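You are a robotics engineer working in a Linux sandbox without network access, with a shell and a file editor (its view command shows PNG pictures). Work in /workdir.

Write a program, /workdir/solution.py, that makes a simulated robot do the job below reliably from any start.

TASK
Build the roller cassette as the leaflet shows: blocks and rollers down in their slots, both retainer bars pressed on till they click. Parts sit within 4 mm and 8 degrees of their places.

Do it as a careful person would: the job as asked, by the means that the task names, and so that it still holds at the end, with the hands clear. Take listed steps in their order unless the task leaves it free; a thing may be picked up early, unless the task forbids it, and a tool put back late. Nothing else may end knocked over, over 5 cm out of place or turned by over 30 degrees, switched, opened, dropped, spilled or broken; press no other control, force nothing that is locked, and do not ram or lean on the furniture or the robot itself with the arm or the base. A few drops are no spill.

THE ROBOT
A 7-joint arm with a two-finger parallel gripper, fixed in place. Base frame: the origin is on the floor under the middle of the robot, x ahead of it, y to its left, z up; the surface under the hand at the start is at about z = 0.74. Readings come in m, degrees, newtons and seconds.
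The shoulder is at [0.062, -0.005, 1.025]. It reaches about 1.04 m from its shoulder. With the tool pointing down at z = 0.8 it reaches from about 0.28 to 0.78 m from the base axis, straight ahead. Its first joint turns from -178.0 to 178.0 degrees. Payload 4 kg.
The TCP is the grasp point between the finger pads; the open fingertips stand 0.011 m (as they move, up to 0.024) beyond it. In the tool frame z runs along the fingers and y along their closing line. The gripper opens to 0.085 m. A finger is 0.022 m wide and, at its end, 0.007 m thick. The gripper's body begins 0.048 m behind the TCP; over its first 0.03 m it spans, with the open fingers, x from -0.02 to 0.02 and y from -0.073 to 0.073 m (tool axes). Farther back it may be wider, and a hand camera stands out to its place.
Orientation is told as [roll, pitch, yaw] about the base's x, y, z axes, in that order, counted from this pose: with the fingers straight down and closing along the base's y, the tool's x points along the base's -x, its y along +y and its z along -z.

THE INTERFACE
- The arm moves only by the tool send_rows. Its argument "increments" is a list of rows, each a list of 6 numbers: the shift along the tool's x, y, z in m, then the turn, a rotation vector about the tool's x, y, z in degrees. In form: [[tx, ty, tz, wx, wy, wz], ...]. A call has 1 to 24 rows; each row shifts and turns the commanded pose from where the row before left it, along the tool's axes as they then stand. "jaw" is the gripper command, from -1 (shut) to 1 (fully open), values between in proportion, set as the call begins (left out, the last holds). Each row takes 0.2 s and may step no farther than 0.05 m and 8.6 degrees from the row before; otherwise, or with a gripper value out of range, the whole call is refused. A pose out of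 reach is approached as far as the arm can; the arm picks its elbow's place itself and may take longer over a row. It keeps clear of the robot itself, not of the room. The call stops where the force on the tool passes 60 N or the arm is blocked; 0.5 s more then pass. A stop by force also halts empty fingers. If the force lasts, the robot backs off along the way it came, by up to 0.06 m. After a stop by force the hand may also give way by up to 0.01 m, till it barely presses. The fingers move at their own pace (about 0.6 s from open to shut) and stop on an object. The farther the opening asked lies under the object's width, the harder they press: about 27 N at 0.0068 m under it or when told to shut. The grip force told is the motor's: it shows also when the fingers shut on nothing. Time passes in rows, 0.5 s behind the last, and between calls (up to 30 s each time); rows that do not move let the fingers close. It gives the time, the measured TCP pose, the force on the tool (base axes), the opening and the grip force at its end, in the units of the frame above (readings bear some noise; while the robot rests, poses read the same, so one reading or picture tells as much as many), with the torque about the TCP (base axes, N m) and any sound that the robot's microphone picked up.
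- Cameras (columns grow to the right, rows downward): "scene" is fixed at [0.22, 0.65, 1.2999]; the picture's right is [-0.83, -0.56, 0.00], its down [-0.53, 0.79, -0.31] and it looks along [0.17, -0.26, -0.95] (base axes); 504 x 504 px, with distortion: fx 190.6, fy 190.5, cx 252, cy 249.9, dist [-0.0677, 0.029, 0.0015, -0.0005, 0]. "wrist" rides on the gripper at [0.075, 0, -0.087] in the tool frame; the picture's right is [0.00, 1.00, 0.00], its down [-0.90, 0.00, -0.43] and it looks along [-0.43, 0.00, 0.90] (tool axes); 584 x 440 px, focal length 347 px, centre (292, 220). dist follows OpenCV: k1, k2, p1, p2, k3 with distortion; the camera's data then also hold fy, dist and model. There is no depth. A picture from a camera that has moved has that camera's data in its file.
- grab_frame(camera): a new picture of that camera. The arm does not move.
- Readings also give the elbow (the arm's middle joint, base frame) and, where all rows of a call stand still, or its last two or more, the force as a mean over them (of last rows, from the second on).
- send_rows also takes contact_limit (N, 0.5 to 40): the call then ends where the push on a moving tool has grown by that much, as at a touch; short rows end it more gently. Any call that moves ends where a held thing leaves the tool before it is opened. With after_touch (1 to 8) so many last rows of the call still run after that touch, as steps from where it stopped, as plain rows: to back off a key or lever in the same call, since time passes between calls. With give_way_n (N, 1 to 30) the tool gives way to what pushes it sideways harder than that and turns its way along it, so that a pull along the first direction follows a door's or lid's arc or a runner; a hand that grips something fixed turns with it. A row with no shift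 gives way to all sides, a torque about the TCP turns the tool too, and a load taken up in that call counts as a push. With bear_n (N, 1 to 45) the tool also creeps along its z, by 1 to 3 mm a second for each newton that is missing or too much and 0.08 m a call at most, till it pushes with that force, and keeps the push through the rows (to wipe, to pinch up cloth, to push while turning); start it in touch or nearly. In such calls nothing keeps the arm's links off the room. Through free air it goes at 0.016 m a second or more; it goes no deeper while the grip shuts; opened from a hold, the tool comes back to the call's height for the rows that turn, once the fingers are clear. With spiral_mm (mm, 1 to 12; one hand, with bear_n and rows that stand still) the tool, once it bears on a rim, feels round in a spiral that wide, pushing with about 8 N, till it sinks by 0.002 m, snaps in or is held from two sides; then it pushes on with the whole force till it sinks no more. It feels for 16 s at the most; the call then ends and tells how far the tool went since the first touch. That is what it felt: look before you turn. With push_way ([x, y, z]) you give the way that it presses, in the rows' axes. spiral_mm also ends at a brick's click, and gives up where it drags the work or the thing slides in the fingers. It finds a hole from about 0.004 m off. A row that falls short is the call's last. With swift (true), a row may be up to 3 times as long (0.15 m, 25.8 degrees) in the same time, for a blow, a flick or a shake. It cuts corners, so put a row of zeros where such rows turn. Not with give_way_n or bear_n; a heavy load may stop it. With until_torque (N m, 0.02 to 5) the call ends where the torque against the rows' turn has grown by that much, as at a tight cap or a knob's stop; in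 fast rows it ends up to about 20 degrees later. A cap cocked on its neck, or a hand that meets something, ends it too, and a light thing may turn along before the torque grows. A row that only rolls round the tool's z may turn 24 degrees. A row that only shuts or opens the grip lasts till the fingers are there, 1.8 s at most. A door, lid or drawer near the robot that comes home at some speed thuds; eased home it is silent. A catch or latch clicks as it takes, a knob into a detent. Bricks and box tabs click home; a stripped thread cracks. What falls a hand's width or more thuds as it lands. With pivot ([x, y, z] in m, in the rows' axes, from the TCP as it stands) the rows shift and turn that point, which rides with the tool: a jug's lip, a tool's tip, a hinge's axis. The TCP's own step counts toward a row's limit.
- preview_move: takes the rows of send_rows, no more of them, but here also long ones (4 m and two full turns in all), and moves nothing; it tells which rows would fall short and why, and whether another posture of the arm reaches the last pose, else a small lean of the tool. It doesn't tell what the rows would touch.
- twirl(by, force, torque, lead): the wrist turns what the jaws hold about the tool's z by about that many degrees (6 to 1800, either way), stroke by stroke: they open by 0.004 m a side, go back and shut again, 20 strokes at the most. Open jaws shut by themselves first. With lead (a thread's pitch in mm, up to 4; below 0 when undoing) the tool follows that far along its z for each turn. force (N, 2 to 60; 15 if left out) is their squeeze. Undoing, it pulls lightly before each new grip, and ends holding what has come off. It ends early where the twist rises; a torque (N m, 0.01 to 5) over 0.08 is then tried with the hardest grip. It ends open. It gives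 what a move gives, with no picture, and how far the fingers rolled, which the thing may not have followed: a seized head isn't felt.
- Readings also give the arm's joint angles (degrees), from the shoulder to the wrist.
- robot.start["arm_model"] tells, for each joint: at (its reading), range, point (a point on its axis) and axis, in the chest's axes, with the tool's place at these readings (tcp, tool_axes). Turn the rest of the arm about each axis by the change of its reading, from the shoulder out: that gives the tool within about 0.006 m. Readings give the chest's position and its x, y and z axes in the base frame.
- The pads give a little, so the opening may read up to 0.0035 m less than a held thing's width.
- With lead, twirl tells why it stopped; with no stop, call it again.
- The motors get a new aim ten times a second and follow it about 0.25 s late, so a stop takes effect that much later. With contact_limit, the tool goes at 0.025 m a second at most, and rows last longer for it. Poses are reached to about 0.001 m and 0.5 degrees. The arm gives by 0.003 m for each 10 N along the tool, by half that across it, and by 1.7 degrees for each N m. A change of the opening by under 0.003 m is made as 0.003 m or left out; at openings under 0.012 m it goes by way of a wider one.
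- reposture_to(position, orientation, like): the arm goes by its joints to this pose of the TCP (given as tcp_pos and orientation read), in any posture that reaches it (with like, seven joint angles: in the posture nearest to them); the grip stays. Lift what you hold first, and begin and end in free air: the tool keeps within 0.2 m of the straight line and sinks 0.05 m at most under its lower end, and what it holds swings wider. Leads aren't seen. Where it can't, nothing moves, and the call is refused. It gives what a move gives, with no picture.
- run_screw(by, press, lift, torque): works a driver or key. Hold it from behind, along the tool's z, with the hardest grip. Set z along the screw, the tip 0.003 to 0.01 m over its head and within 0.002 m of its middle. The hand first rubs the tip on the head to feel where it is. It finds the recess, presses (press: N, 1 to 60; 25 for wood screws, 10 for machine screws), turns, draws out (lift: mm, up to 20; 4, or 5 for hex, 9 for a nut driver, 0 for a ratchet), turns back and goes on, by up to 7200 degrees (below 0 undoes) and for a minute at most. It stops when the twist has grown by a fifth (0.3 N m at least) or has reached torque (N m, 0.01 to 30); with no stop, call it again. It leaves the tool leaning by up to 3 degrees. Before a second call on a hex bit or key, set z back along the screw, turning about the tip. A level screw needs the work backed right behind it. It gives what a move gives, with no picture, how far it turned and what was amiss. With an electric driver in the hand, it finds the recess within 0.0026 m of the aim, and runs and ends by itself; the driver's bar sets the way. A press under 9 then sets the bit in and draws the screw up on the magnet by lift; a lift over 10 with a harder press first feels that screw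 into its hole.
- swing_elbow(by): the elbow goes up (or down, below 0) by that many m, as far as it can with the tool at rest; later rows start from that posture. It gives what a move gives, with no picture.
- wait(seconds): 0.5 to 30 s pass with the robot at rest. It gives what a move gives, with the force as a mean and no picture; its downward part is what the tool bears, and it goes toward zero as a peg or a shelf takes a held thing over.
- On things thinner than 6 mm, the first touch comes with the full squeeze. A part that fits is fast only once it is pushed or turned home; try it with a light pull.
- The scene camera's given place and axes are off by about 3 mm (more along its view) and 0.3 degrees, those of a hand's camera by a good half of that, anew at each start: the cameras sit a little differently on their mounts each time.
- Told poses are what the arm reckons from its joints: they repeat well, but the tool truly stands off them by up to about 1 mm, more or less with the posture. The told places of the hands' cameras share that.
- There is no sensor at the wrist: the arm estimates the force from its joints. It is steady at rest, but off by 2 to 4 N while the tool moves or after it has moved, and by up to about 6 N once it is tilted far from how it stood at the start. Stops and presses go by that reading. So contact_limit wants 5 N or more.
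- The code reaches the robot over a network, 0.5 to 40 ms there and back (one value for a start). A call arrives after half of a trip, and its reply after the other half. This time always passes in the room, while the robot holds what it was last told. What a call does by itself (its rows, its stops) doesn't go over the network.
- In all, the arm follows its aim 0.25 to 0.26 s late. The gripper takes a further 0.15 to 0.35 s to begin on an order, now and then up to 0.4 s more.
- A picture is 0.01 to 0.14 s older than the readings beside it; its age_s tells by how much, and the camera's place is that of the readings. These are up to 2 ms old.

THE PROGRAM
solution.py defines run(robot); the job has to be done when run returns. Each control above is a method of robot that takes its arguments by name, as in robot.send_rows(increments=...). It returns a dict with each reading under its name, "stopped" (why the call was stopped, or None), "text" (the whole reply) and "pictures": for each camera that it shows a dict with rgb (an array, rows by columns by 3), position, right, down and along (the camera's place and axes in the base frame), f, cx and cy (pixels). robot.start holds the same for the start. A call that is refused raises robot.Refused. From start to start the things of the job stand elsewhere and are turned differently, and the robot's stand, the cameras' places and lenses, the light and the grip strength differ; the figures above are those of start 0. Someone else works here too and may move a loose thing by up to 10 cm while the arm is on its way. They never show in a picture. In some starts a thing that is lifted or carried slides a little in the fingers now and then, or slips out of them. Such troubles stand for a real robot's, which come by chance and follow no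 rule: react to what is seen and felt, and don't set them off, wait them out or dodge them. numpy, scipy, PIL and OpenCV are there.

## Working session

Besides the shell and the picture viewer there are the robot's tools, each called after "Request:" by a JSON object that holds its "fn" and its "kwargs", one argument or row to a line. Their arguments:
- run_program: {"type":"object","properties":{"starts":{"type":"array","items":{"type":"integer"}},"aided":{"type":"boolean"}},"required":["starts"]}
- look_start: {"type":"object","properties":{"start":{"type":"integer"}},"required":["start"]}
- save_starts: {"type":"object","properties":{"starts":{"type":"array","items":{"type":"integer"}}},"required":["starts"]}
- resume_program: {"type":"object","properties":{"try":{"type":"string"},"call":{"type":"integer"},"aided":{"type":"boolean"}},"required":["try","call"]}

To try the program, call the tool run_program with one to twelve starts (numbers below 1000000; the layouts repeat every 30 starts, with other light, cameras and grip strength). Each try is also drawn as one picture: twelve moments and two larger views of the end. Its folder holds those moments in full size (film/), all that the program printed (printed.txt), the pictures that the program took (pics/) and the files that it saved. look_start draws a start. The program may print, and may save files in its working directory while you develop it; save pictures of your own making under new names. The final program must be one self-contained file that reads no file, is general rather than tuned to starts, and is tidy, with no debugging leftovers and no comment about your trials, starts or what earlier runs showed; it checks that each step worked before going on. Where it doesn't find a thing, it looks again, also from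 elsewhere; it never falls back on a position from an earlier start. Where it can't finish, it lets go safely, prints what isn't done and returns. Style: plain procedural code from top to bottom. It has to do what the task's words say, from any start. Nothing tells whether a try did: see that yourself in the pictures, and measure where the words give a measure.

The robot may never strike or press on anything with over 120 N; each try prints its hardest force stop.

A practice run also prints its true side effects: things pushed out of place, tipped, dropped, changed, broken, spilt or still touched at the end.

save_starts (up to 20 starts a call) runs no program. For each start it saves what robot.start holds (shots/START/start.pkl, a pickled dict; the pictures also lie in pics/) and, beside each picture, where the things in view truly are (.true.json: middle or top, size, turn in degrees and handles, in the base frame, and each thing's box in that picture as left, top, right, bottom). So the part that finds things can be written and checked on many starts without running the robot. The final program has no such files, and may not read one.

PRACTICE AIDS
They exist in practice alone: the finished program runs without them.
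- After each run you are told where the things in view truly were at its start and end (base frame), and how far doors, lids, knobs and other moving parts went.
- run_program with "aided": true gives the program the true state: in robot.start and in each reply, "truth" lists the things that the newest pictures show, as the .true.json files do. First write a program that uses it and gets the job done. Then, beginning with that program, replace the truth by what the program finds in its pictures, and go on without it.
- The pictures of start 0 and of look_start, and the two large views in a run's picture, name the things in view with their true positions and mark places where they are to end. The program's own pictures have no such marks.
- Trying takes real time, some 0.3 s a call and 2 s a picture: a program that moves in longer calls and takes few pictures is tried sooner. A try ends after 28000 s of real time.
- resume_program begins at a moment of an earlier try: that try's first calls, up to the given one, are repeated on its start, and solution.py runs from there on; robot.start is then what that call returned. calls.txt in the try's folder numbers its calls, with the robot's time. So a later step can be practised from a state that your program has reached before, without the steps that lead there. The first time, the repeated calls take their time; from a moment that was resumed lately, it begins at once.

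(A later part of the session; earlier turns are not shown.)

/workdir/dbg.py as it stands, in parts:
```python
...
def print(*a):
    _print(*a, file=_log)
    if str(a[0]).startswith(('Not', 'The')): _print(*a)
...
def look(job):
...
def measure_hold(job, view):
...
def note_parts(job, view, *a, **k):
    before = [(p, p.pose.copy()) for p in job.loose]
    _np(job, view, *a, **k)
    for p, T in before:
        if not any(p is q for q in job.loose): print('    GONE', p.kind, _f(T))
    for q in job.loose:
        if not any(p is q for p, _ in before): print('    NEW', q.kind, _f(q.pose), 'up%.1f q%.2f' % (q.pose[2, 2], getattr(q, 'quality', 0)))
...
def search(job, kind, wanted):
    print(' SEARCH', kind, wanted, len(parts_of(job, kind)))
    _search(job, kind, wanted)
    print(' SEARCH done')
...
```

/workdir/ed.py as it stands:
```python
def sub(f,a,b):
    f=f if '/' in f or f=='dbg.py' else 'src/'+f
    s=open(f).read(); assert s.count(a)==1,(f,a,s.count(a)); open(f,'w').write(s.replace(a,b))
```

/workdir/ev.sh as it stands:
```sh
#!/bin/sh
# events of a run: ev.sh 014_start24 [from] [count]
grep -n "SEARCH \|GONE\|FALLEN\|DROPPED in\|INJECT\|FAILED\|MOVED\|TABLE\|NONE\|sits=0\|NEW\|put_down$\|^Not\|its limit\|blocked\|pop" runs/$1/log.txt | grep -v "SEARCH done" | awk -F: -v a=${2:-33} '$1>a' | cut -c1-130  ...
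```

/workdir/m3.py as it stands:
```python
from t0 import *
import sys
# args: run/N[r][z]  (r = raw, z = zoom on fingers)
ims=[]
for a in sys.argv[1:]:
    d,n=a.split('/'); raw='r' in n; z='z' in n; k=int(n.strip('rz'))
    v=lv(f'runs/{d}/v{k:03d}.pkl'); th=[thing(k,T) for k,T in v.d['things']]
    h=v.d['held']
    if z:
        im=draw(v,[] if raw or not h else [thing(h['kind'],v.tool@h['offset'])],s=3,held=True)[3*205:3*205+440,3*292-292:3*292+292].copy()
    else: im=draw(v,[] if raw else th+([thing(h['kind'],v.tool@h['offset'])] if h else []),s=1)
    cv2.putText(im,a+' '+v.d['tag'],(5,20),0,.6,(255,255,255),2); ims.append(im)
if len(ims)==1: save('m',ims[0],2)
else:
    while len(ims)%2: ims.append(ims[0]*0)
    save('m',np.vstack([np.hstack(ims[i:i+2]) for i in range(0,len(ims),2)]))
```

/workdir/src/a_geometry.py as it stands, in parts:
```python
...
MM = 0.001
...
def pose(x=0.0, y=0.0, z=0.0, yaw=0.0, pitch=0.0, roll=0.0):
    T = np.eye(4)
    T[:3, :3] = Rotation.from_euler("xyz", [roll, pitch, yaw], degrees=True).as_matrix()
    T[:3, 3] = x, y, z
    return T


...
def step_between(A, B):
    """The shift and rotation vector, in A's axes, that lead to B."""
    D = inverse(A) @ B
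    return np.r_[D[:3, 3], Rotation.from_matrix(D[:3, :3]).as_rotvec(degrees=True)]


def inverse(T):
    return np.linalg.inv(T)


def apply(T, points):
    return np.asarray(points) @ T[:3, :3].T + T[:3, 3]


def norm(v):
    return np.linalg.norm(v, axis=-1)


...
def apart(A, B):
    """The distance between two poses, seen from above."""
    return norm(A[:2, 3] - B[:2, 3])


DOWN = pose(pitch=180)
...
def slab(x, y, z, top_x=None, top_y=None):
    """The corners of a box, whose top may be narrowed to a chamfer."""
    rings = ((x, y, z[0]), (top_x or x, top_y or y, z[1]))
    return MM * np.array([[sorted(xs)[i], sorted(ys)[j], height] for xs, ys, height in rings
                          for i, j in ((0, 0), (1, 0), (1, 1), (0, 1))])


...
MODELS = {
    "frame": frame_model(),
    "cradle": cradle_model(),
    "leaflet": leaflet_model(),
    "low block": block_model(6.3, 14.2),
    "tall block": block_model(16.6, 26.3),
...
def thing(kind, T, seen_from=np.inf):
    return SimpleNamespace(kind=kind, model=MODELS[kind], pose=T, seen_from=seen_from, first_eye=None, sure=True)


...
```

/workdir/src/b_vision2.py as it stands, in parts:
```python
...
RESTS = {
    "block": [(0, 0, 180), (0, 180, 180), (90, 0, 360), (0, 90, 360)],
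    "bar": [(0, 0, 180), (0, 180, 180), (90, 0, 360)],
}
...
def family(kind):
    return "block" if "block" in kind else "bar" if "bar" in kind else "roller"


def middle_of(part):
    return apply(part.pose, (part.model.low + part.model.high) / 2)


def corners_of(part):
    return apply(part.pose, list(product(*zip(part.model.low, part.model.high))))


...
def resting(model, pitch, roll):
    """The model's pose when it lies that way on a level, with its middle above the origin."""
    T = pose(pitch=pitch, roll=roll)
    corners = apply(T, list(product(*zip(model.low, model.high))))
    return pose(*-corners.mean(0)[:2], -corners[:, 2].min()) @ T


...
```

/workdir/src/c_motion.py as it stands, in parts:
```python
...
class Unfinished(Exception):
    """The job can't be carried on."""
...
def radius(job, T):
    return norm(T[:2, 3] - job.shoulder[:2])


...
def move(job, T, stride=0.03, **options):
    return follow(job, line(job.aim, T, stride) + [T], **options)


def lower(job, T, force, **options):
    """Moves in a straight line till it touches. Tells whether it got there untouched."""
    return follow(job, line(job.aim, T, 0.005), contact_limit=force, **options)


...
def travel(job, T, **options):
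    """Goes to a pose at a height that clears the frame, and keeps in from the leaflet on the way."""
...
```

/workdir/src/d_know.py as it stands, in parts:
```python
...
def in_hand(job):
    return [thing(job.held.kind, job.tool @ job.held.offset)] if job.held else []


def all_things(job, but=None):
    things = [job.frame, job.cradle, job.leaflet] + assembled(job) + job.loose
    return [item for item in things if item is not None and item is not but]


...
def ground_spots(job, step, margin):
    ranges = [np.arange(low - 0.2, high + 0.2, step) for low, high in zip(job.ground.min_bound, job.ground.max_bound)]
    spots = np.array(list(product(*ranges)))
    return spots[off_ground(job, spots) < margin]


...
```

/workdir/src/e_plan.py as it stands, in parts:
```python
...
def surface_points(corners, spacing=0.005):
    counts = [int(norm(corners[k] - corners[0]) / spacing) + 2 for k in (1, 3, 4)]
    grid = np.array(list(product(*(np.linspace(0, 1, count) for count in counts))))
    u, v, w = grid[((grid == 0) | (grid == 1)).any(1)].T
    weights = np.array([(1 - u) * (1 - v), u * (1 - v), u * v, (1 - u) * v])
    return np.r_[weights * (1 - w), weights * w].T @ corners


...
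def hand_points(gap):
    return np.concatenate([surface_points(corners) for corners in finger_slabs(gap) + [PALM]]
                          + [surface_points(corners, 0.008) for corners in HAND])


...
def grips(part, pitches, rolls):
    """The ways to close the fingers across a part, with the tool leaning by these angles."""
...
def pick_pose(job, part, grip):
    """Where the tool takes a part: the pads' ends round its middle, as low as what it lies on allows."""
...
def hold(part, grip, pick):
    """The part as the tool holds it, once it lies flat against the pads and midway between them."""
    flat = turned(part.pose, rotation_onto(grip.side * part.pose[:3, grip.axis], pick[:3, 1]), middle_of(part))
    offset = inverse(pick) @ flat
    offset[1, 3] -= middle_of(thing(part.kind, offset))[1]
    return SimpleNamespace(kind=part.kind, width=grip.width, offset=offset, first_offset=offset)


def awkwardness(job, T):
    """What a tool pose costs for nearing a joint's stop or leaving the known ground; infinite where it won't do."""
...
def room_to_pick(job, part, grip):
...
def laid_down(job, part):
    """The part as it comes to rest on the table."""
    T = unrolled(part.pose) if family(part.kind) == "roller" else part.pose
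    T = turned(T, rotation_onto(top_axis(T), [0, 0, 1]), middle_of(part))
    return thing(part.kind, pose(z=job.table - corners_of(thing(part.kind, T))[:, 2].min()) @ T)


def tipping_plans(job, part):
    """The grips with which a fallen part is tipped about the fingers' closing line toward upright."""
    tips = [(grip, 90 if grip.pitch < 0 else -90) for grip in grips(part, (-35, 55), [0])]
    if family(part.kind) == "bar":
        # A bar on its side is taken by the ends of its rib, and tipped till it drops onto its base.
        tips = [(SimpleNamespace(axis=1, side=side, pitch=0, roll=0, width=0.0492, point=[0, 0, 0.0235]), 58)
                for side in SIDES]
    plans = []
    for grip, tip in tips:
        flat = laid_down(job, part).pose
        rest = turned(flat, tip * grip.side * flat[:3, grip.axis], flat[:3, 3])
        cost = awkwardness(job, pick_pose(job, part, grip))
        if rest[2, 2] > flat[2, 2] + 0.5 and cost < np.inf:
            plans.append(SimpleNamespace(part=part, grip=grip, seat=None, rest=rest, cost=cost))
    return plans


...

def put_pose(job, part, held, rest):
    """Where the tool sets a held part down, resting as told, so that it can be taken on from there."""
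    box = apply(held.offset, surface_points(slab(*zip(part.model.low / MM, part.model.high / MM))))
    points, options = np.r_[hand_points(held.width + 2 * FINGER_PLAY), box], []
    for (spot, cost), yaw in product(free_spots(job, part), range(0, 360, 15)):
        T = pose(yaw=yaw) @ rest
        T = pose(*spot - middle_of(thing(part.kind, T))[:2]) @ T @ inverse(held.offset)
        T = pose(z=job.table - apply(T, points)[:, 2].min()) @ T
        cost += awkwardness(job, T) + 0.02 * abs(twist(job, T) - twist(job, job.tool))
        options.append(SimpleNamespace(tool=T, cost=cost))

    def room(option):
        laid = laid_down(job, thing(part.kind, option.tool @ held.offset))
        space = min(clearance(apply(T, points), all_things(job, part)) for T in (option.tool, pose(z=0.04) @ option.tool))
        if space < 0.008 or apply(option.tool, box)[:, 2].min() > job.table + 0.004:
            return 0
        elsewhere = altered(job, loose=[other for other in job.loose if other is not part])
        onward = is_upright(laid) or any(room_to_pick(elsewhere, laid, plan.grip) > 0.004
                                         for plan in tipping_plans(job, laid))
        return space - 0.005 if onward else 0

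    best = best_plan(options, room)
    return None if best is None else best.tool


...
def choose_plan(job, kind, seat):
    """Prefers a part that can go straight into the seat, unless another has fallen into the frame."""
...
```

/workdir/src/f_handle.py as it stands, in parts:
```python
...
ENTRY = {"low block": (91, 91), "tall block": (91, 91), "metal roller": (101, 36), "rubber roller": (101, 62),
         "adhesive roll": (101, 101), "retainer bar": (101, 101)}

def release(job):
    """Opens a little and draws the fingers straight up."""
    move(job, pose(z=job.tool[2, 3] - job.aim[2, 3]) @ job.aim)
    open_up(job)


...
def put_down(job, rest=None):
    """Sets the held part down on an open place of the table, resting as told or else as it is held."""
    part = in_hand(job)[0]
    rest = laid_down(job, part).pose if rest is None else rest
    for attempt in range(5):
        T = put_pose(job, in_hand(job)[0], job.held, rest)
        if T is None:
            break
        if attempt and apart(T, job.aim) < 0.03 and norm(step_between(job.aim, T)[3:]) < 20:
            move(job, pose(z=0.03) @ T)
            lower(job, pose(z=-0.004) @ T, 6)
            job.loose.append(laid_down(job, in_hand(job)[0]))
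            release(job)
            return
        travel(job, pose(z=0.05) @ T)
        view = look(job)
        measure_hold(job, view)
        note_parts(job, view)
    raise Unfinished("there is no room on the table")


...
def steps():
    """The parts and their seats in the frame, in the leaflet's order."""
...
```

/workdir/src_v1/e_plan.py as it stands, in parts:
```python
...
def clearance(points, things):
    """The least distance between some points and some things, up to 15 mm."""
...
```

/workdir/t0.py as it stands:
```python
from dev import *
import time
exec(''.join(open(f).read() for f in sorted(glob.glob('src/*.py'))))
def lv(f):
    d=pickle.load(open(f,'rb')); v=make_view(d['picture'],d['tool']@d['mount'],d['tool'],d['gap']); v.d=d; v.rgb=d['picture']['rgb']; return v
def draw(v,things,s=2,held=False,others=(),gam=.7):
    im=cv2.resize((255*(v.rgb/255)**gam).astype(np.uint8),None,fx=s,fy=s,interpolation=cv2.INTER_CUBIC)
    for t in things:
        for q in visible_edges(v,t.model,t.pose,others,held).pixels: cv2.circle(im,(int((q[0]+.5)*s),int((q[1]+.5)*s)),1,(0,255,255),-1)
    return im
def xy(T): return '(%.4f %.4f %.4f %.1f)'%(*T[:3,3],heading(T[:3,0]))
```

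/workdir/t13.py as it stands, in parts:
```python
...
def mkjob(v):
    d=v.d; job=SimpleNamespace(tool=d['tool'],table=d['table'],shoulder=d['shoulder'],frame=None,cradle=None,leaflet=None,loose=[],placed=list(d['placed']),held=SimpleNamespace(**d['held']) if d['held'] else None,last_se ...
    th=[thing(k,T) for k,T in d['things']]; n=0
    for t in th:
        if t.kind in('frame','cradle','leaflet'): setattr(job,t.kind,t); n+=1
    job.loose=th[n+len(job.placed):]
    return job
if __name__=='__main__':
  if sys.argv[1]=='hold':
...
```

```bash
cd /workdir; for s in 24 26 28 25; do echo == $s; ./ev.sh 014_start$s 33 30; done; tail -30 runs/014_start24/log.txt | cut -c1-170
```

```text
== 24
34: SEARCH low block 4 3
44:    INJECT drop low block in travel line_up (0.5197 0.3112 0.8937 y50.9)
49:    sits=0 low block q0.04 d[1.3 -0.3 -0.8 0.0 0.0 -0.0]
50: SEARCH low block 4 3
54:    NEW low block (0.5454 0.2846 0.7385 y140.7) up1.0 q0.47
55:    GONE low block (0.5454 0.2846 0.7385 y140.7)
59:    NEW low block (0.5657 0.2622 0.7385 y138.8) up1.0 q0.45
62:    GONE low block (0.5657 0.2622 0.7385 y138.8)
85:    FALLEN low block (0.5242 0.3129 0.8139 y141.9) [0.5238 0.3132 0.8210] up1.0 q0.36 ev61
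96: put_down
97: put_down
100:Not finished: there is no room on the table. Still to be fitted: low block, low block, low block, low block, metal roller, met
== 26
34: SEARCH low block 4 3
62:    INJECT drop low block in move take (0.4829 0.2788 0.7746 y109.5)
65: SEARCH low block 3 2
69:    FALLEN low block (0.4832 0.2783 0.7377 y20.0) [0.4832 0.2783 0.7448] up1.0 q0.64 ev140
77:    INJECT drop low block in travel line_up (0.4824 0.2810 0.8934 y109.9)
80: SEARCH low block 3 2
84:    FALLEN low block (0.4633 0.2741 0.7382 y20.9) [0.4635 0.2742 0.7453] up1.0 q0.61 ev135
114: put_down
117: put_down
123:Not finished: there is no room on the table. Still to be fitted: low block, low block, metal roller, metal roller, tall block,
== 28
34: SEARCH low block 4 2
46:    INJECT drop low block in move take (0.4691 0.5645 0.7910 y13.4)
49: SEARCH low block 4 3
53:    FALLEN low block (0.4769 0.5703 0.7399 y77.5) [0.4769 0.5704 0.7470] up1.0 q0.63 ev126
61:    INJECT drop low block in travel line_up (0.4762 0.5716 0.8689 y-12.5)
64: SEARCH low block 4 3
68:    FALLEN low block (0.5141 0.6121 0.7484 y-85.8) [0.5087 0.6075 0.7484] up0.0 q0.42 ev69
127: plan 2.9s TABLE
132: put_down
138: plan 2.2s TABLE
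143: put_down
149: plan 2.2s TABLE
154: put_down
160: plan 2.1s TABLE
165: put_down
171: plan 2.4s TABLE
176: put_down
182: plan 2.4s TABLE
187: put_down
193: plan 2.3s TABLE
198: put_down
204: plan 2.3s TABLE
209: put_down
215: plan 2.4s TABLE
220: put_down
226: plan 1.7s TABLE
231: put_down
237: plan 2.1s TABLE
242: put_down
248: plan 2.2s TABLE
== 25
40:    INJECT drop low block in travel line_up (0.5620 0.2846 0.8940 y125.7)
43: SEARCH low block 4 3
47:    FALLEN low block (0.5586 0.3369 0.7424 y40.8) [0.5588 0.3367 0.7495] up1.0 q0.39 ev98
63:    INJECT drop low block in move release (0.5280 0.4074 0.7840 y47.5)
141:    INJECT drop metal roller in move release (0.4647 0.4640 0.7772 y137.6)
153:    INJECT drop metal roller in travel line_up (0.3342 0.4960 0.8934 y140.7)
156: SEARCH metal roller 1 0
160:    FALLEN metal roller (0.2946 0.4838 0.7613 y116.2) [0.2946 0.4838 0.7613] up1.0 q0.50 ev168
207:    INJECT drop tall block in move travel (0.4983 0.3754 0.8956 y47.6)
212:    sits=0 tall block q0.02 d[0.1 -0.5 -0.7 0.0 0.0 -0.0]
213: SEARCH tall block 3 2
271:Not finished: a tall block was not found. Still to be fitted: tall block, tall block, tall block, rubber roller, rubber roller
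  look v020 look_round t=285
    note_fallen 20.5s
  look v021 look_round t=315
  look v022 look_round t=323
    note_fallen 27.8s
  look v023 look_round t=357
  look v024 look_round t=366
    note_fallen 17.6s
  look v025 look_round t=394
  look v026 look_round t=402
    note_fallen 30.6s
  look v027 look_round t=437
  look v028 look_round t=446
    note_fallen 28.6s
    FALLEN low block (0.5242 0.3129 0.8139 y141.9) [0.5238 0.3132 0.8210] up1.0 q0.36 ev61
 SEARCH done
 plan 0.3s seat
 take low block (0.5242 0.3129 0.8139 y141.9) up1.0 r0.560 ax0 p0 r0 tw13
  look v029 take t=481
    lower ok=1 t=487.7 miss[0.6 0.6 -0.8 0.3 0.0 0.1] F[0.2 -0.8 1.1] gap30.4  
    set_jaw ok=1 t=488.8 miss[-0.2 -0.6 -0.0 0.2 0.0 0.1] F[-0.6 0.0 1.7] gap19.2  
 insert low block (-0.0850 -0.0210 0.0142 y0.0) r0.558
  look v030 sight t=494
    hold low q0.58 d[-0.1 0.2 -4.8] rot[0.3 -23.1 -0.3] ERR[0.2 -0.1 1.8]
    frame ok=1 q0.72 d[0.1 0.2 0.0 0.0 0.0 -0.1]
 put_down
 put_down
    lower ok=0 t=514.6 miss[2.2 0.7 -104.7 -0.2 0.2 0.1] F[0.0 0.1 0.1] gap18.8 stopped in row 13: touch 
    set_jaw ok=1 t=515.8 miss[-1.4 0.1 0.7 0.5 -0.3 -0.0] F[-1.3 -0.6 -0.5] gap24.8  
Not finished: there is no room on the table. Still to be fitted: low block, low block, low block, low block, metal roller, metal roller, tall block, tall block, tall bloc
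```

```bash
cd /workdir; sed -n 120,150p runs/014_start28/log.txt | cut -c1-170; sed -n 104,124p runs/014_start26/log.txt | cut -c1-170; sed -n 200,222p runs/014_start25/log.txt | cut -c1-170; cat t5.py | head -40
```

```text
    lower ok=1 t=360.4 miss[1.0 -0.1 -2.9 -0.0 0.0 -0.0] F[-1.8 -3.4 5.1] gap18.8  
    release at [85.4 -21.8 14.1 -0.3 -0.1 179.8]
    set_jaw ok=1 t=362.5 miss[-0.0 0.0 0.1 -0.0 0.0 -0.0] F[-0.3 -1.6 -0.2] gap25.2  
 -> inserted
  look v026 sits t=366
    frame ok=1 q0.75 d[-0.1 -0.2 0.0 0.0 0.0 0.0]
    sits=1 low block q0.58 d[0.2 -0.6 -0.1 0.0 -0.0 -0.1]
 plan 2.9s TABLE
 take low block (0.5141 0.6121 0.7484 y-85.8) up0.0 r0.762 ax1 p20 r0 tw-20
  look v027 take t=376
    lower ok=1 t=382.9 miss[-0.1 -0.1 1.0 -0.0 -0.2 -0.1] F[-1.5 -1.6 0.8] gap38.0  
    set_jaw ok=1 t=384.1 miss[0.0 0.0 -0.1 -0.0 -0.1 -0.1] F[-1.6 -1.7 1.3] gap26.0  
 put_down
  look v028 put_down t=400
    hold low q0.60 d[0.3 0.0 0.4] rot[-0.1 0.1 -0.3] ERR[0.2 -0.8 0.5]
    lower ok=0 t=410.9 miss[1.7 0.7 -4.0 -0.1 -0.2 -0.3] F[0.0 -0.9 1.7] gap26.0 stopped in row 7: touch 
    release at [45.9 185.7 9.7 125.9 2.3 -126.2]
    set_jaw ok=1 t=413.3 miss[-0.0 0.0 0.0 -0.0 -0.0 0.0] F[-0.2 -0.9 1.0] gap32.0  
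 plan 2.2s TABLE
 take low block (0.2277 0.3925 0.7479 y-180.0) up-0.0 r0.427 ax1 p0 r0 tw65
  look v029 take t=425
    lower ok=1 t=430.8 miss[0.1 -0.3 0.3 -0.0 0.1 -0.1] F[-0.4 -1.3 2.7] gap38.0  
    set_jaw ok=1 t=431.9 miss[-0.0 0.0 0.1 -0.0 0.1 -0.1] F[-0.5 -1.2 2.6] gap26.0  
 put_down
  look v030 put_down t=441
    hold low q0.73 d[-0.2 -0.0 0.3] rot[-0.2 0.4 0.3] ERR[-0.3 -0.6 1.7]
    lower ok=0 t=445.8 miss[0.7 0.6 -3.6 0.1 -0.0 -0.0] F[-1.2 -1.2 2.5] gap26.0 stopped in row 7: touch 
    release at [46.4 185.9 9.0 126.1 2.7 -126.2]
    set_jaw ok=1 t=447.8 miss[0.0 0.0 0.0 -0.0 -0.0 0.0] F[-1.2 -1.1 1.6] gap32.4  
 plan 2.2s TABLE
 take low block (0.2272 0.3927 0.7479 y41.2) up-0.0 r0.427 ax1 p0 r0 tw65
    sits=1 low block q0.50 d[-0.2 -0.2 0.9 -0.0 -0.0 0.1]
 plan 0.3s seat
 take low block (0.4787 0.1216 0.7387 y46.7) up1.0 r0.436 ax0 p3 r0 tw-66
  look v021 take t=266
    lower ok=1 t=272.5 miss[0.1 -0.5 1.0 0.1 0.1 -0.1] F[0.1 -0.8 -1.1] gap30.8  
    set_jaw ok=1 t=273.8 miss[-0.0 0.1 -0.0 0.1 0.1 -0.0] F[0.1 -0.8 -1.0] gap19.2  
 insert low block (0.0850 -0.0210 0.0142 y0.0) r0.478
  look v022 sight t=283
    hold low q0.35 d[-10.7 0.0 11.9] rot[-0.2 160.3 -0.2] ERR[-7.7 0.2 -2.5]
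    frame ok=1 q0.51 d[0.0 -0.5 0.0 0.0 0.0 -0.0]
 put_down
  look v023 put_down t=303
    hold low q0.44 d[9.7 -0.1 -0.6] rot[0.0 87.8 -0.3] ERR[1.9 -0.1 -2.6]
 put_down
  look v024 put_down t=323
    hold low q0.47 d[0.4 0.0 0.2] rot[0.0 0.3 -0.0] ERR[2.9 -0.7 -2.7]
    lower ok=0 t=338.1 miss[4.0 0.0 -8.5 -0.1 -0.0 -0.2] F[0.3 0.6 0.1] gap18.8 stopped in row 7: touch 
    release at [-231.1 68.9 18.4 75.8 -58.2 -58.4]
    set_jaw ok=1 t=340.1 miss[-0.1 -0.0 -0.0 -0.0 0.0 -0.0] F[0.3 -0.7 0.9] gap24.4  
Not finished: there is no room on the table. Still to be fitted: low block, low block, metal roller, metal roller, tall block, tall block, tall block, tall block, rubber 
    sits=1 tall block q0.19 d[-0.1 -0.5 0.1 0.0 -0.0 -0.0]
 plan 0.1s seat
 take tall block (0.4328 0.2586 0.7389 y-0.2) up1.0 r0.454 ax0 p0 r0 tw55
  look v039 take t=543
    lower ok=1 t=549.4 miss[0.1 -0.6 0.0 -0.3 0.3 -0.2] F[-1.1 -0.6 0.2] gap30.8  
    set_jaw ok=1 t=550.5 miss[-0.0 -0.0 0.1 -0.2 0.2 -0.1] F[-0.9 -0.6 0.2] gap18.8  
 insert tall block (-0.0850 0.0210 0.0292 y180.0) r0.577
    INJECT drop tall block in move travel (0.4983 0.3754 0.8956 y47.6)
    DROPPED (injected)
    set_jaw ok=1 t=561.5 miss[0.0 0.0 -0.1 -0.0 0.1 -0.0] F[-0.8 -0.5 -0.7] gap24.9  
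  look v040 sits t=564
    frame ok=1 q0.48 d[-0.2 -0.3 0.0 0.0 0.0 0.0]
    sits=0 tall block q0.02 d[0.1 -0.5 -0.7 0.0 0.0 -0.0]
 SEARCH tall block 3 2
  look v041 look_round t=570
  look v042 look_round t=578
    note_fallen 16.1s
  look v043 look_round t=599
  look v044 look_round t=607
    note_fallen 20.4s
  look v045 look_round t=633
  look v046 look_round t=642
    note_fallen 3.9s
from t0 import *
# offline: survey + planning on recorded views
class R: pass
import sys,t0
for s in (0,1,5,6,8,12,18,22):
    V=[lv(f'runs/008_start{s}/v{k+1:03d}.pkl') for k in range(4)]; T=truth(s); t=time.time()
    r=R(); r.start=load(s); job=begin(r); job.mount=V[0].d['mount']
    it=iter(V+V+V+V); t0.travel=lambda *a,**k: True; t0.look=lambda job: next(it)
    survey(job); t1=time.time()
    print(s,'leaf',job.leaflet and xy(job.leaflet.pose),'t %.1f'%(t1-t))
    out=[]
    for p in job.loose:
        d=[norm(p.pose[:2,3]-t_['centre'][:2]) for t_ in T]; j=int(np.argmin(d)); t1=time.time()
        seat=[x for k,x in steps() if k==p.kind][-1]
        pl=plan_for_seat(job,p,seat) or plan_for_table(job,p)
        out.append('%s%s%s %.0f %s'%(p.kind[:3],'' if p.sure else '?','' if T[j]['name'][:3]==p.kind[:3] else '!!',d[j]*1e3,'NONE' if not pl else '%sp%dr%d'%('T' if pl.seat is None else '',pl.grip.pitch,pl.grip.roll))+(' %.0fs'%(time.time()-t1) if time.time()-t1>1.5 else ''))
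    print('   ',len(out),' | '.join(out))
```

```bash
cd /workdir; cat > t27.py <<'EOF'
from t13 import *
import t0
def full(f):
    v=lv(f); job=mkjob(v); 
    v0=lv(f.rsplit('/',1)[0]+'/v005.pkl')
    th=[thing(k,T) for k,T in v0.d['things'] if k!='leaflet']
    job.ground=ConvexHull(np.concatenate([corners_of(i)[:,:2] for i in th])); job.aim=job.tool
    return v,job
if __name__=='__main__':
    v,job=full('runs/014_start28/v029.pkl')
    part=[p for p in job.loose if p.kind=='low block'][0]; print(part.pose.round(3))
    for pl in tipping_plans(job,part):
        g=pl.grip; held=hold(part,g,pick_pose(job,part,g))
        print(g.axis,g.side,g.pitch,pl.cost,room_to_pick(job,part,g),put_pose(job,part,held,pl.rest) is not None, middle_of(thing(part.kind,held.offset)))
        T=pl.rest@inverse(held.offset)
        box = apply(held.offset, surface_points(slab(*zip(part.model.low / MM, part.model.high / MM))))
        print('   box low',apply(T,box)[:,2].min()-apply(T,hand_points(held.width+.012))[:,2].min(), T[:3,2])
EOF
python t27.py | head -30; python m3.py 014_start25/40r 014_start25/41r 014_start25/42r 014_start26/22rz 014_start26/23rz 014_start26/24rz
```

```text
[[-0.     0.754  0.657  0.228]
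 [-0.     0.657 -0.754  0.392]
 [-1.     0.    -0.     0.748]
 [ 0.     0.     0.     1.   ]]
1 -1 -35 0.7501720981866039 0.004829377507163569 False [ 2.83542069e-03 -3.65926689e-33  2.10841267e-02]
   box low 0.0052981900307349505 [ 0.5382002  -0.61753593 -0.57357644]
```

View /workdir/tmp/m.png

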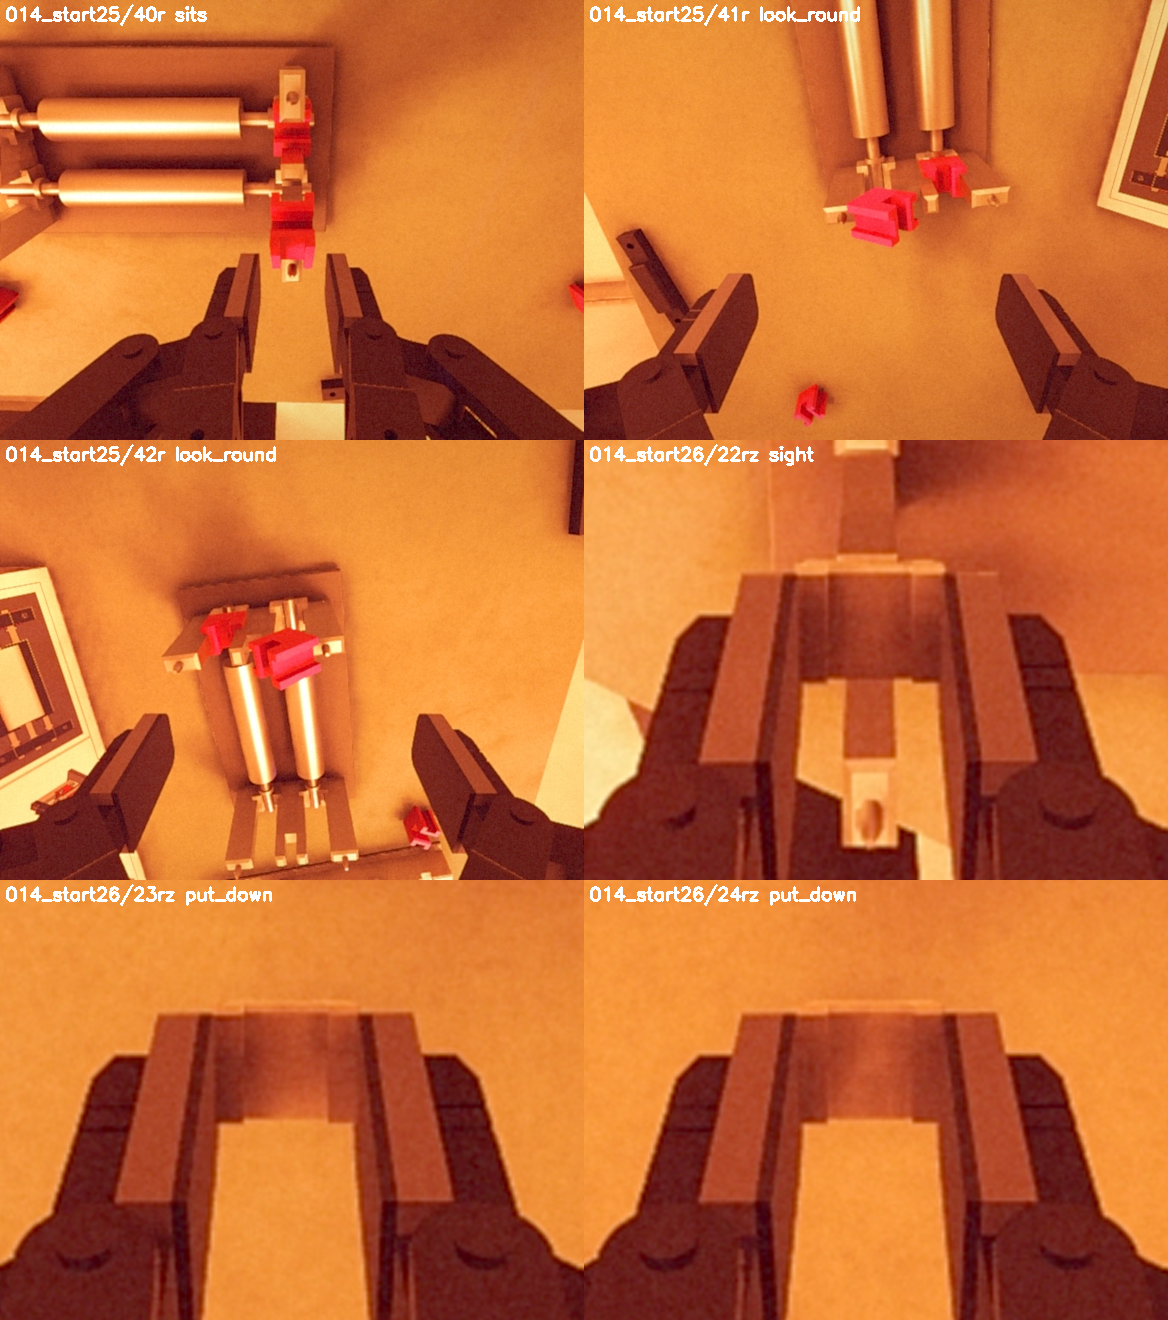

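```bash
cd /workdir; grep -H "DROPPED in" runs/0*/log.txt | cut -c1-150 | head -40; ls runs | wc -l; grep -H "hold " runs/01[0-4]*/log.txt | awk '{print}' | python -c "
import sys,re
for l in sys.stdin:
    m=re.search(r'd\[(.*?)\] rot\[(.*?)\]',l); d=[float(x) for x in m[1].split()]; r=[float(x) for x in m[2].split()]
    if max(map(abs,d))>3.5 or max(map(abs,r))>8: print(l[5:].strip()[:140])
" | head -60
```

```text
runs/013_start20/log.txt:    DROPPED in travel line_up (0.5091 0.2789 0.8938 y38.8) gap0.0 thud stopped in row 15: the held thing left the tool; the c
runs/013_start20/log.txt:    DROPPED in move take (0.5317 0.2561 0.8207 y43.2) gap0.0 None stopped in row 4: the held thing left the tool; the command
runs/013_start20/log.txt:    DROPPED in travel line_up (0.2052 0.4817 0.8938 y135.2) gap0.0 None stopped in row 4: the held thing left the tool; the c
runs/014_start23/log.txt:    DROPPED in travel line_up (0.2710 0.5325 0.8939 y129.7) gap0.0 None stopped in row 8: the held thing left the tool; the c
46
010_start7/log.txt:    hold q0.42 d[0.8 0.0 -5.9] rot[0.0 1.4 0.1]
011_start3/log.txt:    hold ret q0.67 d[-0.4 -0.2 12.0] rot[-0.0 7.5 -0.2] ERR[-0.4 -0.7 13.5]
011_start4/log.txt:    hold tal q0.53 d[5.4 -0.1 12.6] rot[0.0 0.5 0.2] ERR[5.6 -0.0 -4.9]
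011_start4/log.txt:    hold tal q0.69 d[-5.0 -0.0 5.6] rot[0.0 -5.9 0.0] ERR[1.2 -0.3 0.4]
011_start4/log.txt:    hold rub q0.76 d[0.0 -0.0 3.8] rot[-0.0 0.8 -0.1] ERR[1.4 0.7 0.4]
013_start20/log.txt:    hold low q0.41 d[-3.4 -0.1 8.4] rot[0.1 -121.8 -0.1] ERR[-12.1 0.1 0.7]
014_start24/log.txt:    hold low q0.58 d[-0.1 0.2 -4.8] rot[0.3 -23.1 -0.3] ERR[0.2 -0.1 1.8]
014_start26/log.txt:    hold low q0.35 d[-10.7 0.0 11.9] rot[-0.2 160.3 -0.2] ERR[-7.7 0.2 -2.5]
014_start26/log.txt:    hold low q0.44 d[9.7 -0.1 -0.6] rot[0.0 87.8 -0.3] ERR[1.9 -0.1 -2.6]
```

```bash
cd /workdir; ls runs | tr '\n' ' '; grep -H -i "drop" runs/00*/log.txt runs/01[0-2]*/log.txt | cut -c1-170 | head -30; for r in 013_start20 014_start23; do grep -B7 -A7 "DROPPED in" runs/$r/log.txt | cut -c1-150 | head -60; done
```

```text
002_start1 004_start6 005_start27 006_start27 007_start27 008_start0 008_start1 008_start12 008_start18 008_start22 008_start5 008_start6 008_start8 009_start8 010_start0 010_start1 010_start2 010_start3 010_start4 010_start5 010_start6 010_start7 011_start1 011_start10 011_start11 011_start2 011_start3 011_start4 011_start7 011_start9 012_start12 012_start13 012_start14 012_start15 012_start16 012_start18 013_start17 013_start19 013_start20 013_start21 014_start22 014_start23 014_start24 014_start25 014_start26 014_start28     sits=1 tall block q0.26 d[-0.0 -0.0 0.1 -0.0 0.0 -0.1]
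 plan 0.1s seat
 take tall block (0.6899 0.0688 0.7396 y118.2) up1.0 r0.634 ax0 p0 r0 tw22
  look v056 take t=696
    lower ok=1 t=699.9 miss[0.2 -0.2 -0.2 0.0 0.4 -0.4] F[0.0 0.4 1.6] gap30.7  
    set_jaw ok=1 t=701.0 miss[-0.1 -0.0 -0.0 0.0 0.1 -0.2] F[0.1 0.6 1.6] gap18.8  
 insert tall block (0.0850 0.0210 0.0292 y0.0) r0.472
    DROPPED in travel line_up (0.5091 0.2789 0.8938 y38.8) gap0.0 thud stopped in row 15: the held thing left the tool; the commanded pose is now the 
    set_jaw ok=1 t=707.9 miss[-0.0 -0.1 -0.0 -0.0 -0.1 -0.0] F[0.4 0.8 0.2] gap24.9  
 SEARCH tall block 1 0
  look v057 look_round t=714
  look v058 look_round t=722
    note_fallen 18.2s
    FALLEN tall block (0.5314 0.2561 0.7393 y133.2) [0.5314 0.2560 0.7525] up1.0 q0.62 ev98
 SEARCH done
 plan 0.1s seat
 take tall block (0.5316 0.2561 0.7395 y133.1) up1.0 r0.537 ax0 p0 r0 tw15
  look v059 take t=749
    lower ok=1 t=755.6 miss[0.3 -1.1 0.9 -0.0 -0.1 0.4] F[-0.6 0.5 1.4] gap31.3  
    set_jaw ok=1 t=756.7 miss[0.0 -0.0 -0.1 -0.0 -0.1 -0.3] F[0.3 0.1 0.8] gap18.8  
    DROPPED in move take (0.5317 0.2561 0.8207 y43.2) gap0.0 None stopped in row 4: the held thing left the tool; the commanded pose is now the me
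    set_jaw ok=1 t=760.3 miss[0.0 0.0 0.0 0.0 -0.0 -0.0] F[-1.2 -0.9 -0.6] gap24.9  
 SEARCH tall block 1 0
  look v060 look_round t=767
  look v061 look_round t=775
    note_fallen 12.1s
    FALLEN tall block (0.5938 0.2550 0.7521 y114.4) [0.6058 0.2605 0.7519] up-0.0 q0.67 ev105
 SEARCH done
--
 SEARCH done
 plan 1.7s seat
 take rubber roller (0.1896 0.4844 0.7731 y134.1) up1.0 r0.501 ax1 p0 r0 tw42
  look v077 take t=1016
    lower ok=1 t=1022.6 miss[-0.1 -0.3 0.2 0.0 0.2 -0.2] F[1.8 0.5 -0.5] gap35.1  
    set_jaw ok=1 t=1023.7 miss[0.1 0.1 0.2 0.0 0.1 -0.1] F[0.9 0.5 0.3] gap23.5  
 insert rubber roller (0.0000 0.0210 0.0486 y0.0) r0.465
    DROPPED in travel line_up (0.2052 0.4817 0.8938 y135.2) gap0.0 None stopped in row 4: the held thing left the tool; the commanded pose is now the 
    set_jaw ok=1 t=1028.8 miss[-0.2 -0.1 0.5 -0.0 -0.0 -0.0] F[0.5 1.2 -0.5] gap29.9  
 SEARCH rubber roller 1 0
  look v078 look_round t=1034
  look v079 look_round t=1042
    note_fallen 17.8s
    FALLEN rubber roller (0.1829 0.4885 0.7711 y136.0) [0.1829 0.4885 0.7711] up1.0 q0.54 ev118
 SEARCH done
    sits=1 rubber roller q0.36 d[0.2 0.2 0.9 -0.0 -0.1 -0.0]
 plan 1.5s seat
 take adhesive roll (0.2617 0.6171 0.7700 y-48.9) up1.0 r0.649 ax1 p0 r0 tw59
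  look v058 take t=672
    lower ok=1 t=679.1 miss[-0.5 0.0 0.5 0.2 -0.2 -0.0] F[0.8 -0.7 -0.4] gap55.6  
    set_jaw ok=1 t=680.9 miss[0.1 -0.1 -0.5 0.1 -0.1 -0.0] F[0.9 -0.5 -0.4] gap43.6  
 insert adhesive roll (0.0000 0.0000 0.0750 y180.0) r0.537
    DROPPED in travel line_up (0.2710 0.5325 0.8939 y129.7) gap0.0 None stopped in row 8: the held thing left the tool; the commanded pose is now the 
    set_jaw ok=1 t=686.9 miss[-0.0 -0.3 0.2 -0.0 0.0 0.0] F[0.8 0.4 -0.1] gap49.6  
 SEARCH adhesive roll 1 0
  look v059 look_round t=692
  look v060 look_round t=700
    note_fallen 25.6s
  look v061 look_round t=730
  look v062 look_round t=738grep: runs/00*/log.txt: No such file or directory
```

```bash
cd /workdir; cat > /tmp/e1.py <<'EOF'
from ed import sub
sub('e_plan.py','''def put_pose(job, part, held, rest):
    """Where the tool sets a held part down, resting as told, so that it can be taken on from there."""''','''def put_pose(job, part, held, rest, anyhow=False):
    """Where the tool sets a held part down, resting as told; unless anyhow, so that it can be taken on from there."""''')
sub('e_plan.py','''        if space < 0.008 or apply(option.tool, box)[:, 2].min() > job.table + 0.004:
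            return 0
''','''        if anyhow:
            return space - 0.005
        if space < 0.008 or apply(option.tool, box)[:, 2].min() > job.table + 0.008:
            return 0
''')
sub('f_handle.py','''    """Sets the held part down on an open place of the table, resting as told or else as it is held."""
    part = in_hand(job)[0]
    rest = laid_down(job, part).pose if rest is None else rest
    for attempt in range(5):
        T = put_pose(job, in_hand(job)[0], job.held, rest)
        if T is None:
            break
        if attempt and apart(T, job.aim) < 0.03 and norm(step_between(job.aim, T)[3:]) < 20:
            move(job, pose(z=0.03) @ T)
            lower(job, pose(z=-0.004) @ T, 6)
            job.loose.append(laid_down(job, in_hand(job)[0]))
            release(job)
            return
        travel(job, pose(z=0.05) @ T)
        view = look(job)
        measure_hold(job, view)
        note_parts(job, view)
    raise Unfinished("there is no room on the table")
''','''    """Sets the held part down on an open place of the table: resting as told, or on its lowest side, or as it hangs."""
    for attempt in range(4):
        part = in_hand(job)[0]
        T = put_pose(job, part, job.held, laid_down(job, part).pose if rest is None else rest)
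        as_told = T is not None and rest is not None
        if T is None:
            T = put_pose(job, part, job.held, DOWN @ job.held.offset, anyhow=True)
        if T is None:
            raise Unfinished("there is no room on the table")
        if attempt and apart(T, job.aim) < 0.03 and norm(step_between(job.aim, T)[3:]) < 20:
            break
        travel(job, pose(z=0.05) @ T)
        view = look(job)
        measure_hold(job, view)
        note_parts(job, view)
    move(job, pose(z=0.03) @ T)
    lower(job, pose(z=-0.006) @ T, 6)
    if as_told:
        job.loose.append(laid_down(job, in_hand(job)[0]))
    release(job)
''')
EOF
python /tmp/e1.py 2>&1 || (cp /tmp/e1.py . ; python e1.py; rm e1.py); cat ed.py
cat > t28.py <<'EOF'
# offline: does every rest lead to a seat plan?
from t27 import *
import multiprocessing as mp
runs=['014_start22','014_start23','014_start24','014_start25','014_start26','014_start28','012_start12','012_start18','013_start20']
def case(a):
    run,kind,rest,seed=a; rng=np.random.default_rng(seed)
    v,job=full(f'runs/{run}/v005.pkl'); job.held=None
    order=[k for k,_ in steps()]; n=order.index(kind); job.placed=steps()[:n]; seat=steps()[n][1]
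    job.loose=[p for p in job.loose if order.index(p.kind)>n]
    while True:
        s=ground_spots(job,.01,0.03); s=s[rng.integers(len(s))]
        part=thing(kind,pose(*s,job.table,rng.uniform(0,360))@resting(MODELS[kind],*rest))
        if clearance(apply(part.pose,part.model.skin),all_things(job))>.003 and radius(job,part.pose)<.76: break
    job.loose.append(part); out=[]; t=time.time()
    for i in range(7):
        pl=choose_plan(job,kind,seat)
        if pl is None: out.append('NONE'); break
        if pl.seat is not None: out.append('seat'); break
        job.tool=pick_pose(job,part,pl.grip); held=hold(part,pl.grip,job.tool); T=put_pose(job,part,held,pl.rest)
        job.loose=[p for p in job.loose if p is not part]; part=laid_down(job,thing(kind,T@held.offset)); job.loose.append(part); job.tool=T
        out.append('a%dp%d'%(pl.grip.axis,pl.grip.pitch))
    return run[4:],kind[:3],rest,'r%.2f'%norm(s-job.shoulder[:2]),' '.join(out),'%.0fs'%(time.time()-t)
if __name__=='__main__':
    cs=[(runs[(i+j)%len(runs)],k,r[:2],i*100+j) for k in ('low block','tall block','retainer bar') for j,r in enumerate(RESTS[family(k)]) if j for i in range(int(sys.argv[1]))]
    with mp.Pool(2) as p:
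        for r in p.imap(case,cs): print(*r,flush=True)
EOF
export OMP_NUM_THREADS=1 OPENBLAS_NUM_THREADS=1; timeout 550 python t28.py 6 | head -60
```

```text
def sub(f,a,b):
    f=f if '/' in f or f=='dbg.py' else 'src/'+f
    s=open(f).read(); assert s.count(a)==1,(f,a,s.count(a)); open(f,'w').write(s.replace(a,b))
start23 low (0, 180) r0.59 a0p0 a1p55 a1p0 a1p0 a1p0 a1p0 a1p0 10s
start24 low (0, 180) r0.71 a1p0 a1p55 a1p-35 seat 6s
start25 low (0, 180) r0.43 a0p55 a0p-35 seat 8s
start26 low (0, 180) r0.31 a0p-35 a0p-35 seat 2s
start28 low (0, 180) r0.35 a1p-35 a1p-35 seat 2s
start12 low (0, 180) r0.45 a0p-35 a0p-35 seat 2s
start24 low (90, 0) r0.67 a1p-35 seat 2s
start25 low (90, 0) r0.53 NONE 19s
start26 low (90, 0) r0.60 a1p0 a1p-35 seat 3s
start28 low (90, 0) r0.53 a2p0 a1p-35 seat 2s
start12 low (90, 0) r0.42 a1p-5 a1p-35 seat 5s
start18 low (90, 0) r0.39 a1p0 a1p-35 seat 2s
start25 low (0, 90) r0.68 a0p0 a0p-35 seat 3s
start26 low (0, 90) r0.64 a2p0 a0p-35 seat 3s
start28 low (0, 90) r0.71 a0p-35 seat 2s
start12 low (0, 90) r0.45 a0p0 a0p-35 seat 3s
start18 low (0, 90) r0.36 a0p0 a0p-35 seat 3s
start20 low (0, 90) r0.40 a2p10 a0p-35 seat 4s
start23 tal (0, 180) r0.59 a1p-35 a1p-35 seat 4s
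start24 tal (0, 180) r0.71 a1p-35 a1p-35 seat 2s
start25 tal (0, 180) r0.43 a0p-35 a0p-35 seat 3s
start26 tal (0, 180) r0.31 a0p-35 a0p-35 seat 1s
start28 tal (0, 180) r0.35 a1p-35 a1p-35 seat 4s
start12 tal (0, 180) r0.45 a0p-35 a0p-35 seat 3s
start24 tal (90, 0) r0.67 a1p-35 seat 1s
start25 tal (90, 0) r0.53 a2p0 a1p-35 seat 2s
start26 tal (90, 0) r0.60 a1p0 a1p-35 seat 3s
start28 tal (90, 0) r0.53 a1p0 a1p-35 seat 2s
start12 tal (90, 0) r0.46 a1p0 a1p-35 seat 3s
start18 tal (90, 0) r0.39 a1p0 a1p-35 seat 2s
start25 tal (0, 90) r0.68 a0p0 a0p-35 seat 2s
start26 tal (0, 90) r0.64 a2p0 a0p-35 seat 3s
start28 tal (0, 90) r0.71 a0p-35 seat 1s
start12 tal (0, 90) r0.45 a0p0 a0p-35 seat 2s
start18 tal (0, 90) r0.52 a0p-35 seat 1s
start20 tal (0, 90) r0.40 a2p10 a0p-35 seat 6s
```

```bash
cd /workdir; cat > t29.py <<'EOF'
from t27 import *
def setup(run,kind,rest,seed):
    rng=np.random.default_rng(seed)
    v,job=full(f'runs/{run}/v005.pkl'); job.held=None
    order=[k for k,_ in steps()]; n=order.index(kind); job.placed=steps()[:n]; seat=steps()[n][1]
    job.loose=[p for p in job.loose if order.index(p.kind)>n]
    while True:
        s=ground_spots(job,.01,0.03); s=s[rng.integers(len(s))]
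        part=thing(kind,pose(*s,job.table,rng.uniform(0,360))@resting(MODELS[kind],*rest))
        if clearance(apply(part.pose,part.model.skin),all_things(job))>.003 and radius(job,part.pose)<.76: break
    job.loose.append(part); return job,part,seat
def show(job,part):
    for pl in tipping_plans(job,part):
        g=pl.grip; held=hold(part,g,pick_pose(job,part,g)); t=time.time()
        T=pl.rest@inverse(held.offset)
        box = apply(held.offset, surface_points(slab(*zip(part.model.low / MM, part.model.high / MM))))
        print('  tip',g.axis,g.side,g.pitch,'%.1f room %.4f'%(pl.cost,room_to_pick(job,part,g)),put_pose(job,part,held,pl.rest) is not None,'gap %.4f'%(apply(T,box)[:,2].min()-apply(T,hand_points(held.width+.012))[:,2].min()),'%.1fs'%(time.time()-t))
if __name__=='__main__':
    job,part,seat=setup('014_start23','low block',(0,180),1)
    for i in range(4):
        show(job,part); pl=choose_plan(job,part.kind,seat); print(pl.grip.axis,pl.grip.pitch,part.pose[2,:3].round(1))
        job.tool=pick_pose(job,part,pl.grip); held=hold(part,pl.grip,job.tool); T=put_pose(job,part,held,pl.rest)
        job.loose=[p for p in job.loose if p is not part]; part=laid_down(job,thing(part.kind,T@held.offset)); job.loose.append(part); job.tool=T
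    for rest in ((0,180),(90,0)):
      for seed in (1,2):
        job,part,seat=setup('014_start23','retainer bar',rest,seed); print('bar',rest,xy(part.pose)); show(job,part)
EOF
export OMP_NUM_THREADS=1 OPENBLAS_NUM_THREADS=1; timeout 300 python t29.py | head -60
```

```text
  tip 1 -1 -35 3.7 room -0.0020 False gap 0.0030 0.8s
  tip 1 -1 55 5.7 room -0.0020 True gap 0.0017 1.2s
  tip 1 1 -35 0.9 room -0.0020 False gap 0.0030 0.8s
0 0 [ 0.  0. -1.]
  tip 1 -1 55 5.4 room 0.0109 True gap 0.0017 1.3s
  tip 1 1 -35 0.0 room 0.0048 False gap 0.0030 0.8s
1 55 [-0.  0. -1.]
  tip 1 1 -35 3.9 room 0.0150 False gap 0.0053 0.7s
1 0 [ 1. -0.  0.]
  tip 1 1 -35 4.1 room 0.0072 False gap 0.0053 0.7s
1 0 [ 1. -0.  0.]
bar (0, 180) (0.6089 0.2293 0.7565 112.3)
bar (0, 180) (0.6189 0.2893 0.7565 107.5)
bar (90, 0) (0.6123 0.2210 0.7465 112.3)
  tip 1 -1 0 0.0 room 0.0150 True gap -0.0131 0.3s
bar (90, 0) (0.6216 0.2807 0.7465 107.5)
  tip 1 -1 0 0.2 room 0.0062 True gap -0.0131 0.3s
```

```bash
cd /workdir; cat > e1.py <<'EOF'
from ed import sub
sub('e_plan.py','''    tips = [(grip, 90 if grip.pitch < 0 else -90) for grip in grips(part, (-35, 55), [0])]
''','''    tips = [(grip, tip) for pitch, tip in ((-35, 90), (55, -90), (-35, 70), (35, -70))
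            for grip in grips(part, [pitch], [0])]
''')
sub('e_plan.py','''        cost = awkwardness(job, pick_pose(job, part, grip))
        if rest[2, 2] > flat[2, 2] + 0.5''','''        cost = 90 - abs(tip) + awkwardness(job, pick_pose(job, part, grip))
        if rest[2, 2] > flat[2, 2] + 0.5''')
EOF
python e1.py; sed -i "s/for k in ('low block','tall block','retainer bar') for j,r in enumerate(RESTS\[family(k)\]) if j for/for k in ('low block','tall block','retainer bar') for j,r in enumerate(RESTS[family(k)]) if j and (k[0],j)!=('r',1) for/" t28.py
export OMP_NUM_THREADS=1 OPENBLAS_NUM_THREADS=1; timeout 550 python t28.py 18 > tmp/t28.txt; wc -l tmp/t28.txt; grep -v "seat" tmp/t28.txt | head -20; awk '{print NF}' tmp/t28.txt | sort | uniq -c; grep ret tmp/t28.txt | head -20
```

```text
126 tmp/t28.txt
start25 low (90, 0) r0.53 NONE 13s
      5 10
      1 7
     32 8
     88 9
start24 ret (90, 0) r0.67 a1p0 seat 1s
start25 ret (90, 0) r0.53 a2p0 a1p0 seat 1s
start26 ret (90, 0) r0.60 a1p0 seat 1s
start28 ret (90, 0) r0.53 a1p0 seat 0s
start12 ret (90, 0) r0.42 a1p0 seat 1s
start18 ret (90, 0) r0.39 a1p0 seat 1s
start20 ret (90, 0) r0.67 a2p0 a1p0 seat 1s
start22 ret (90, 0) r0.36 a1p0 seat 1s
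start23 ret (90, 0) r0.77 a2p0 a1p0 seat 1s
start24 ret (90, 0) r0.54 a1p0 seat 1s
start25 ret (90, 0) r0.43 a1p0 seat 1s
start26 ret (90, 0) r0.63 a1p0 seat 1s
start28 ret (90, 0) r0.49 a1p0 seat 1s
start12 ret (90, 0) r0.54 a1p0 seat 1s
start18 ret (90, 0) r0.61 a1p0 seat 1s
start20 ret (90, 0) r0.74 a2p5 a1p0 seat 2s
start22 ret (90, 0) r0.75 a2p5 a1p0 seat 2s
start23 ret (90, 0) r0.35 a1p0 seat 1s
```

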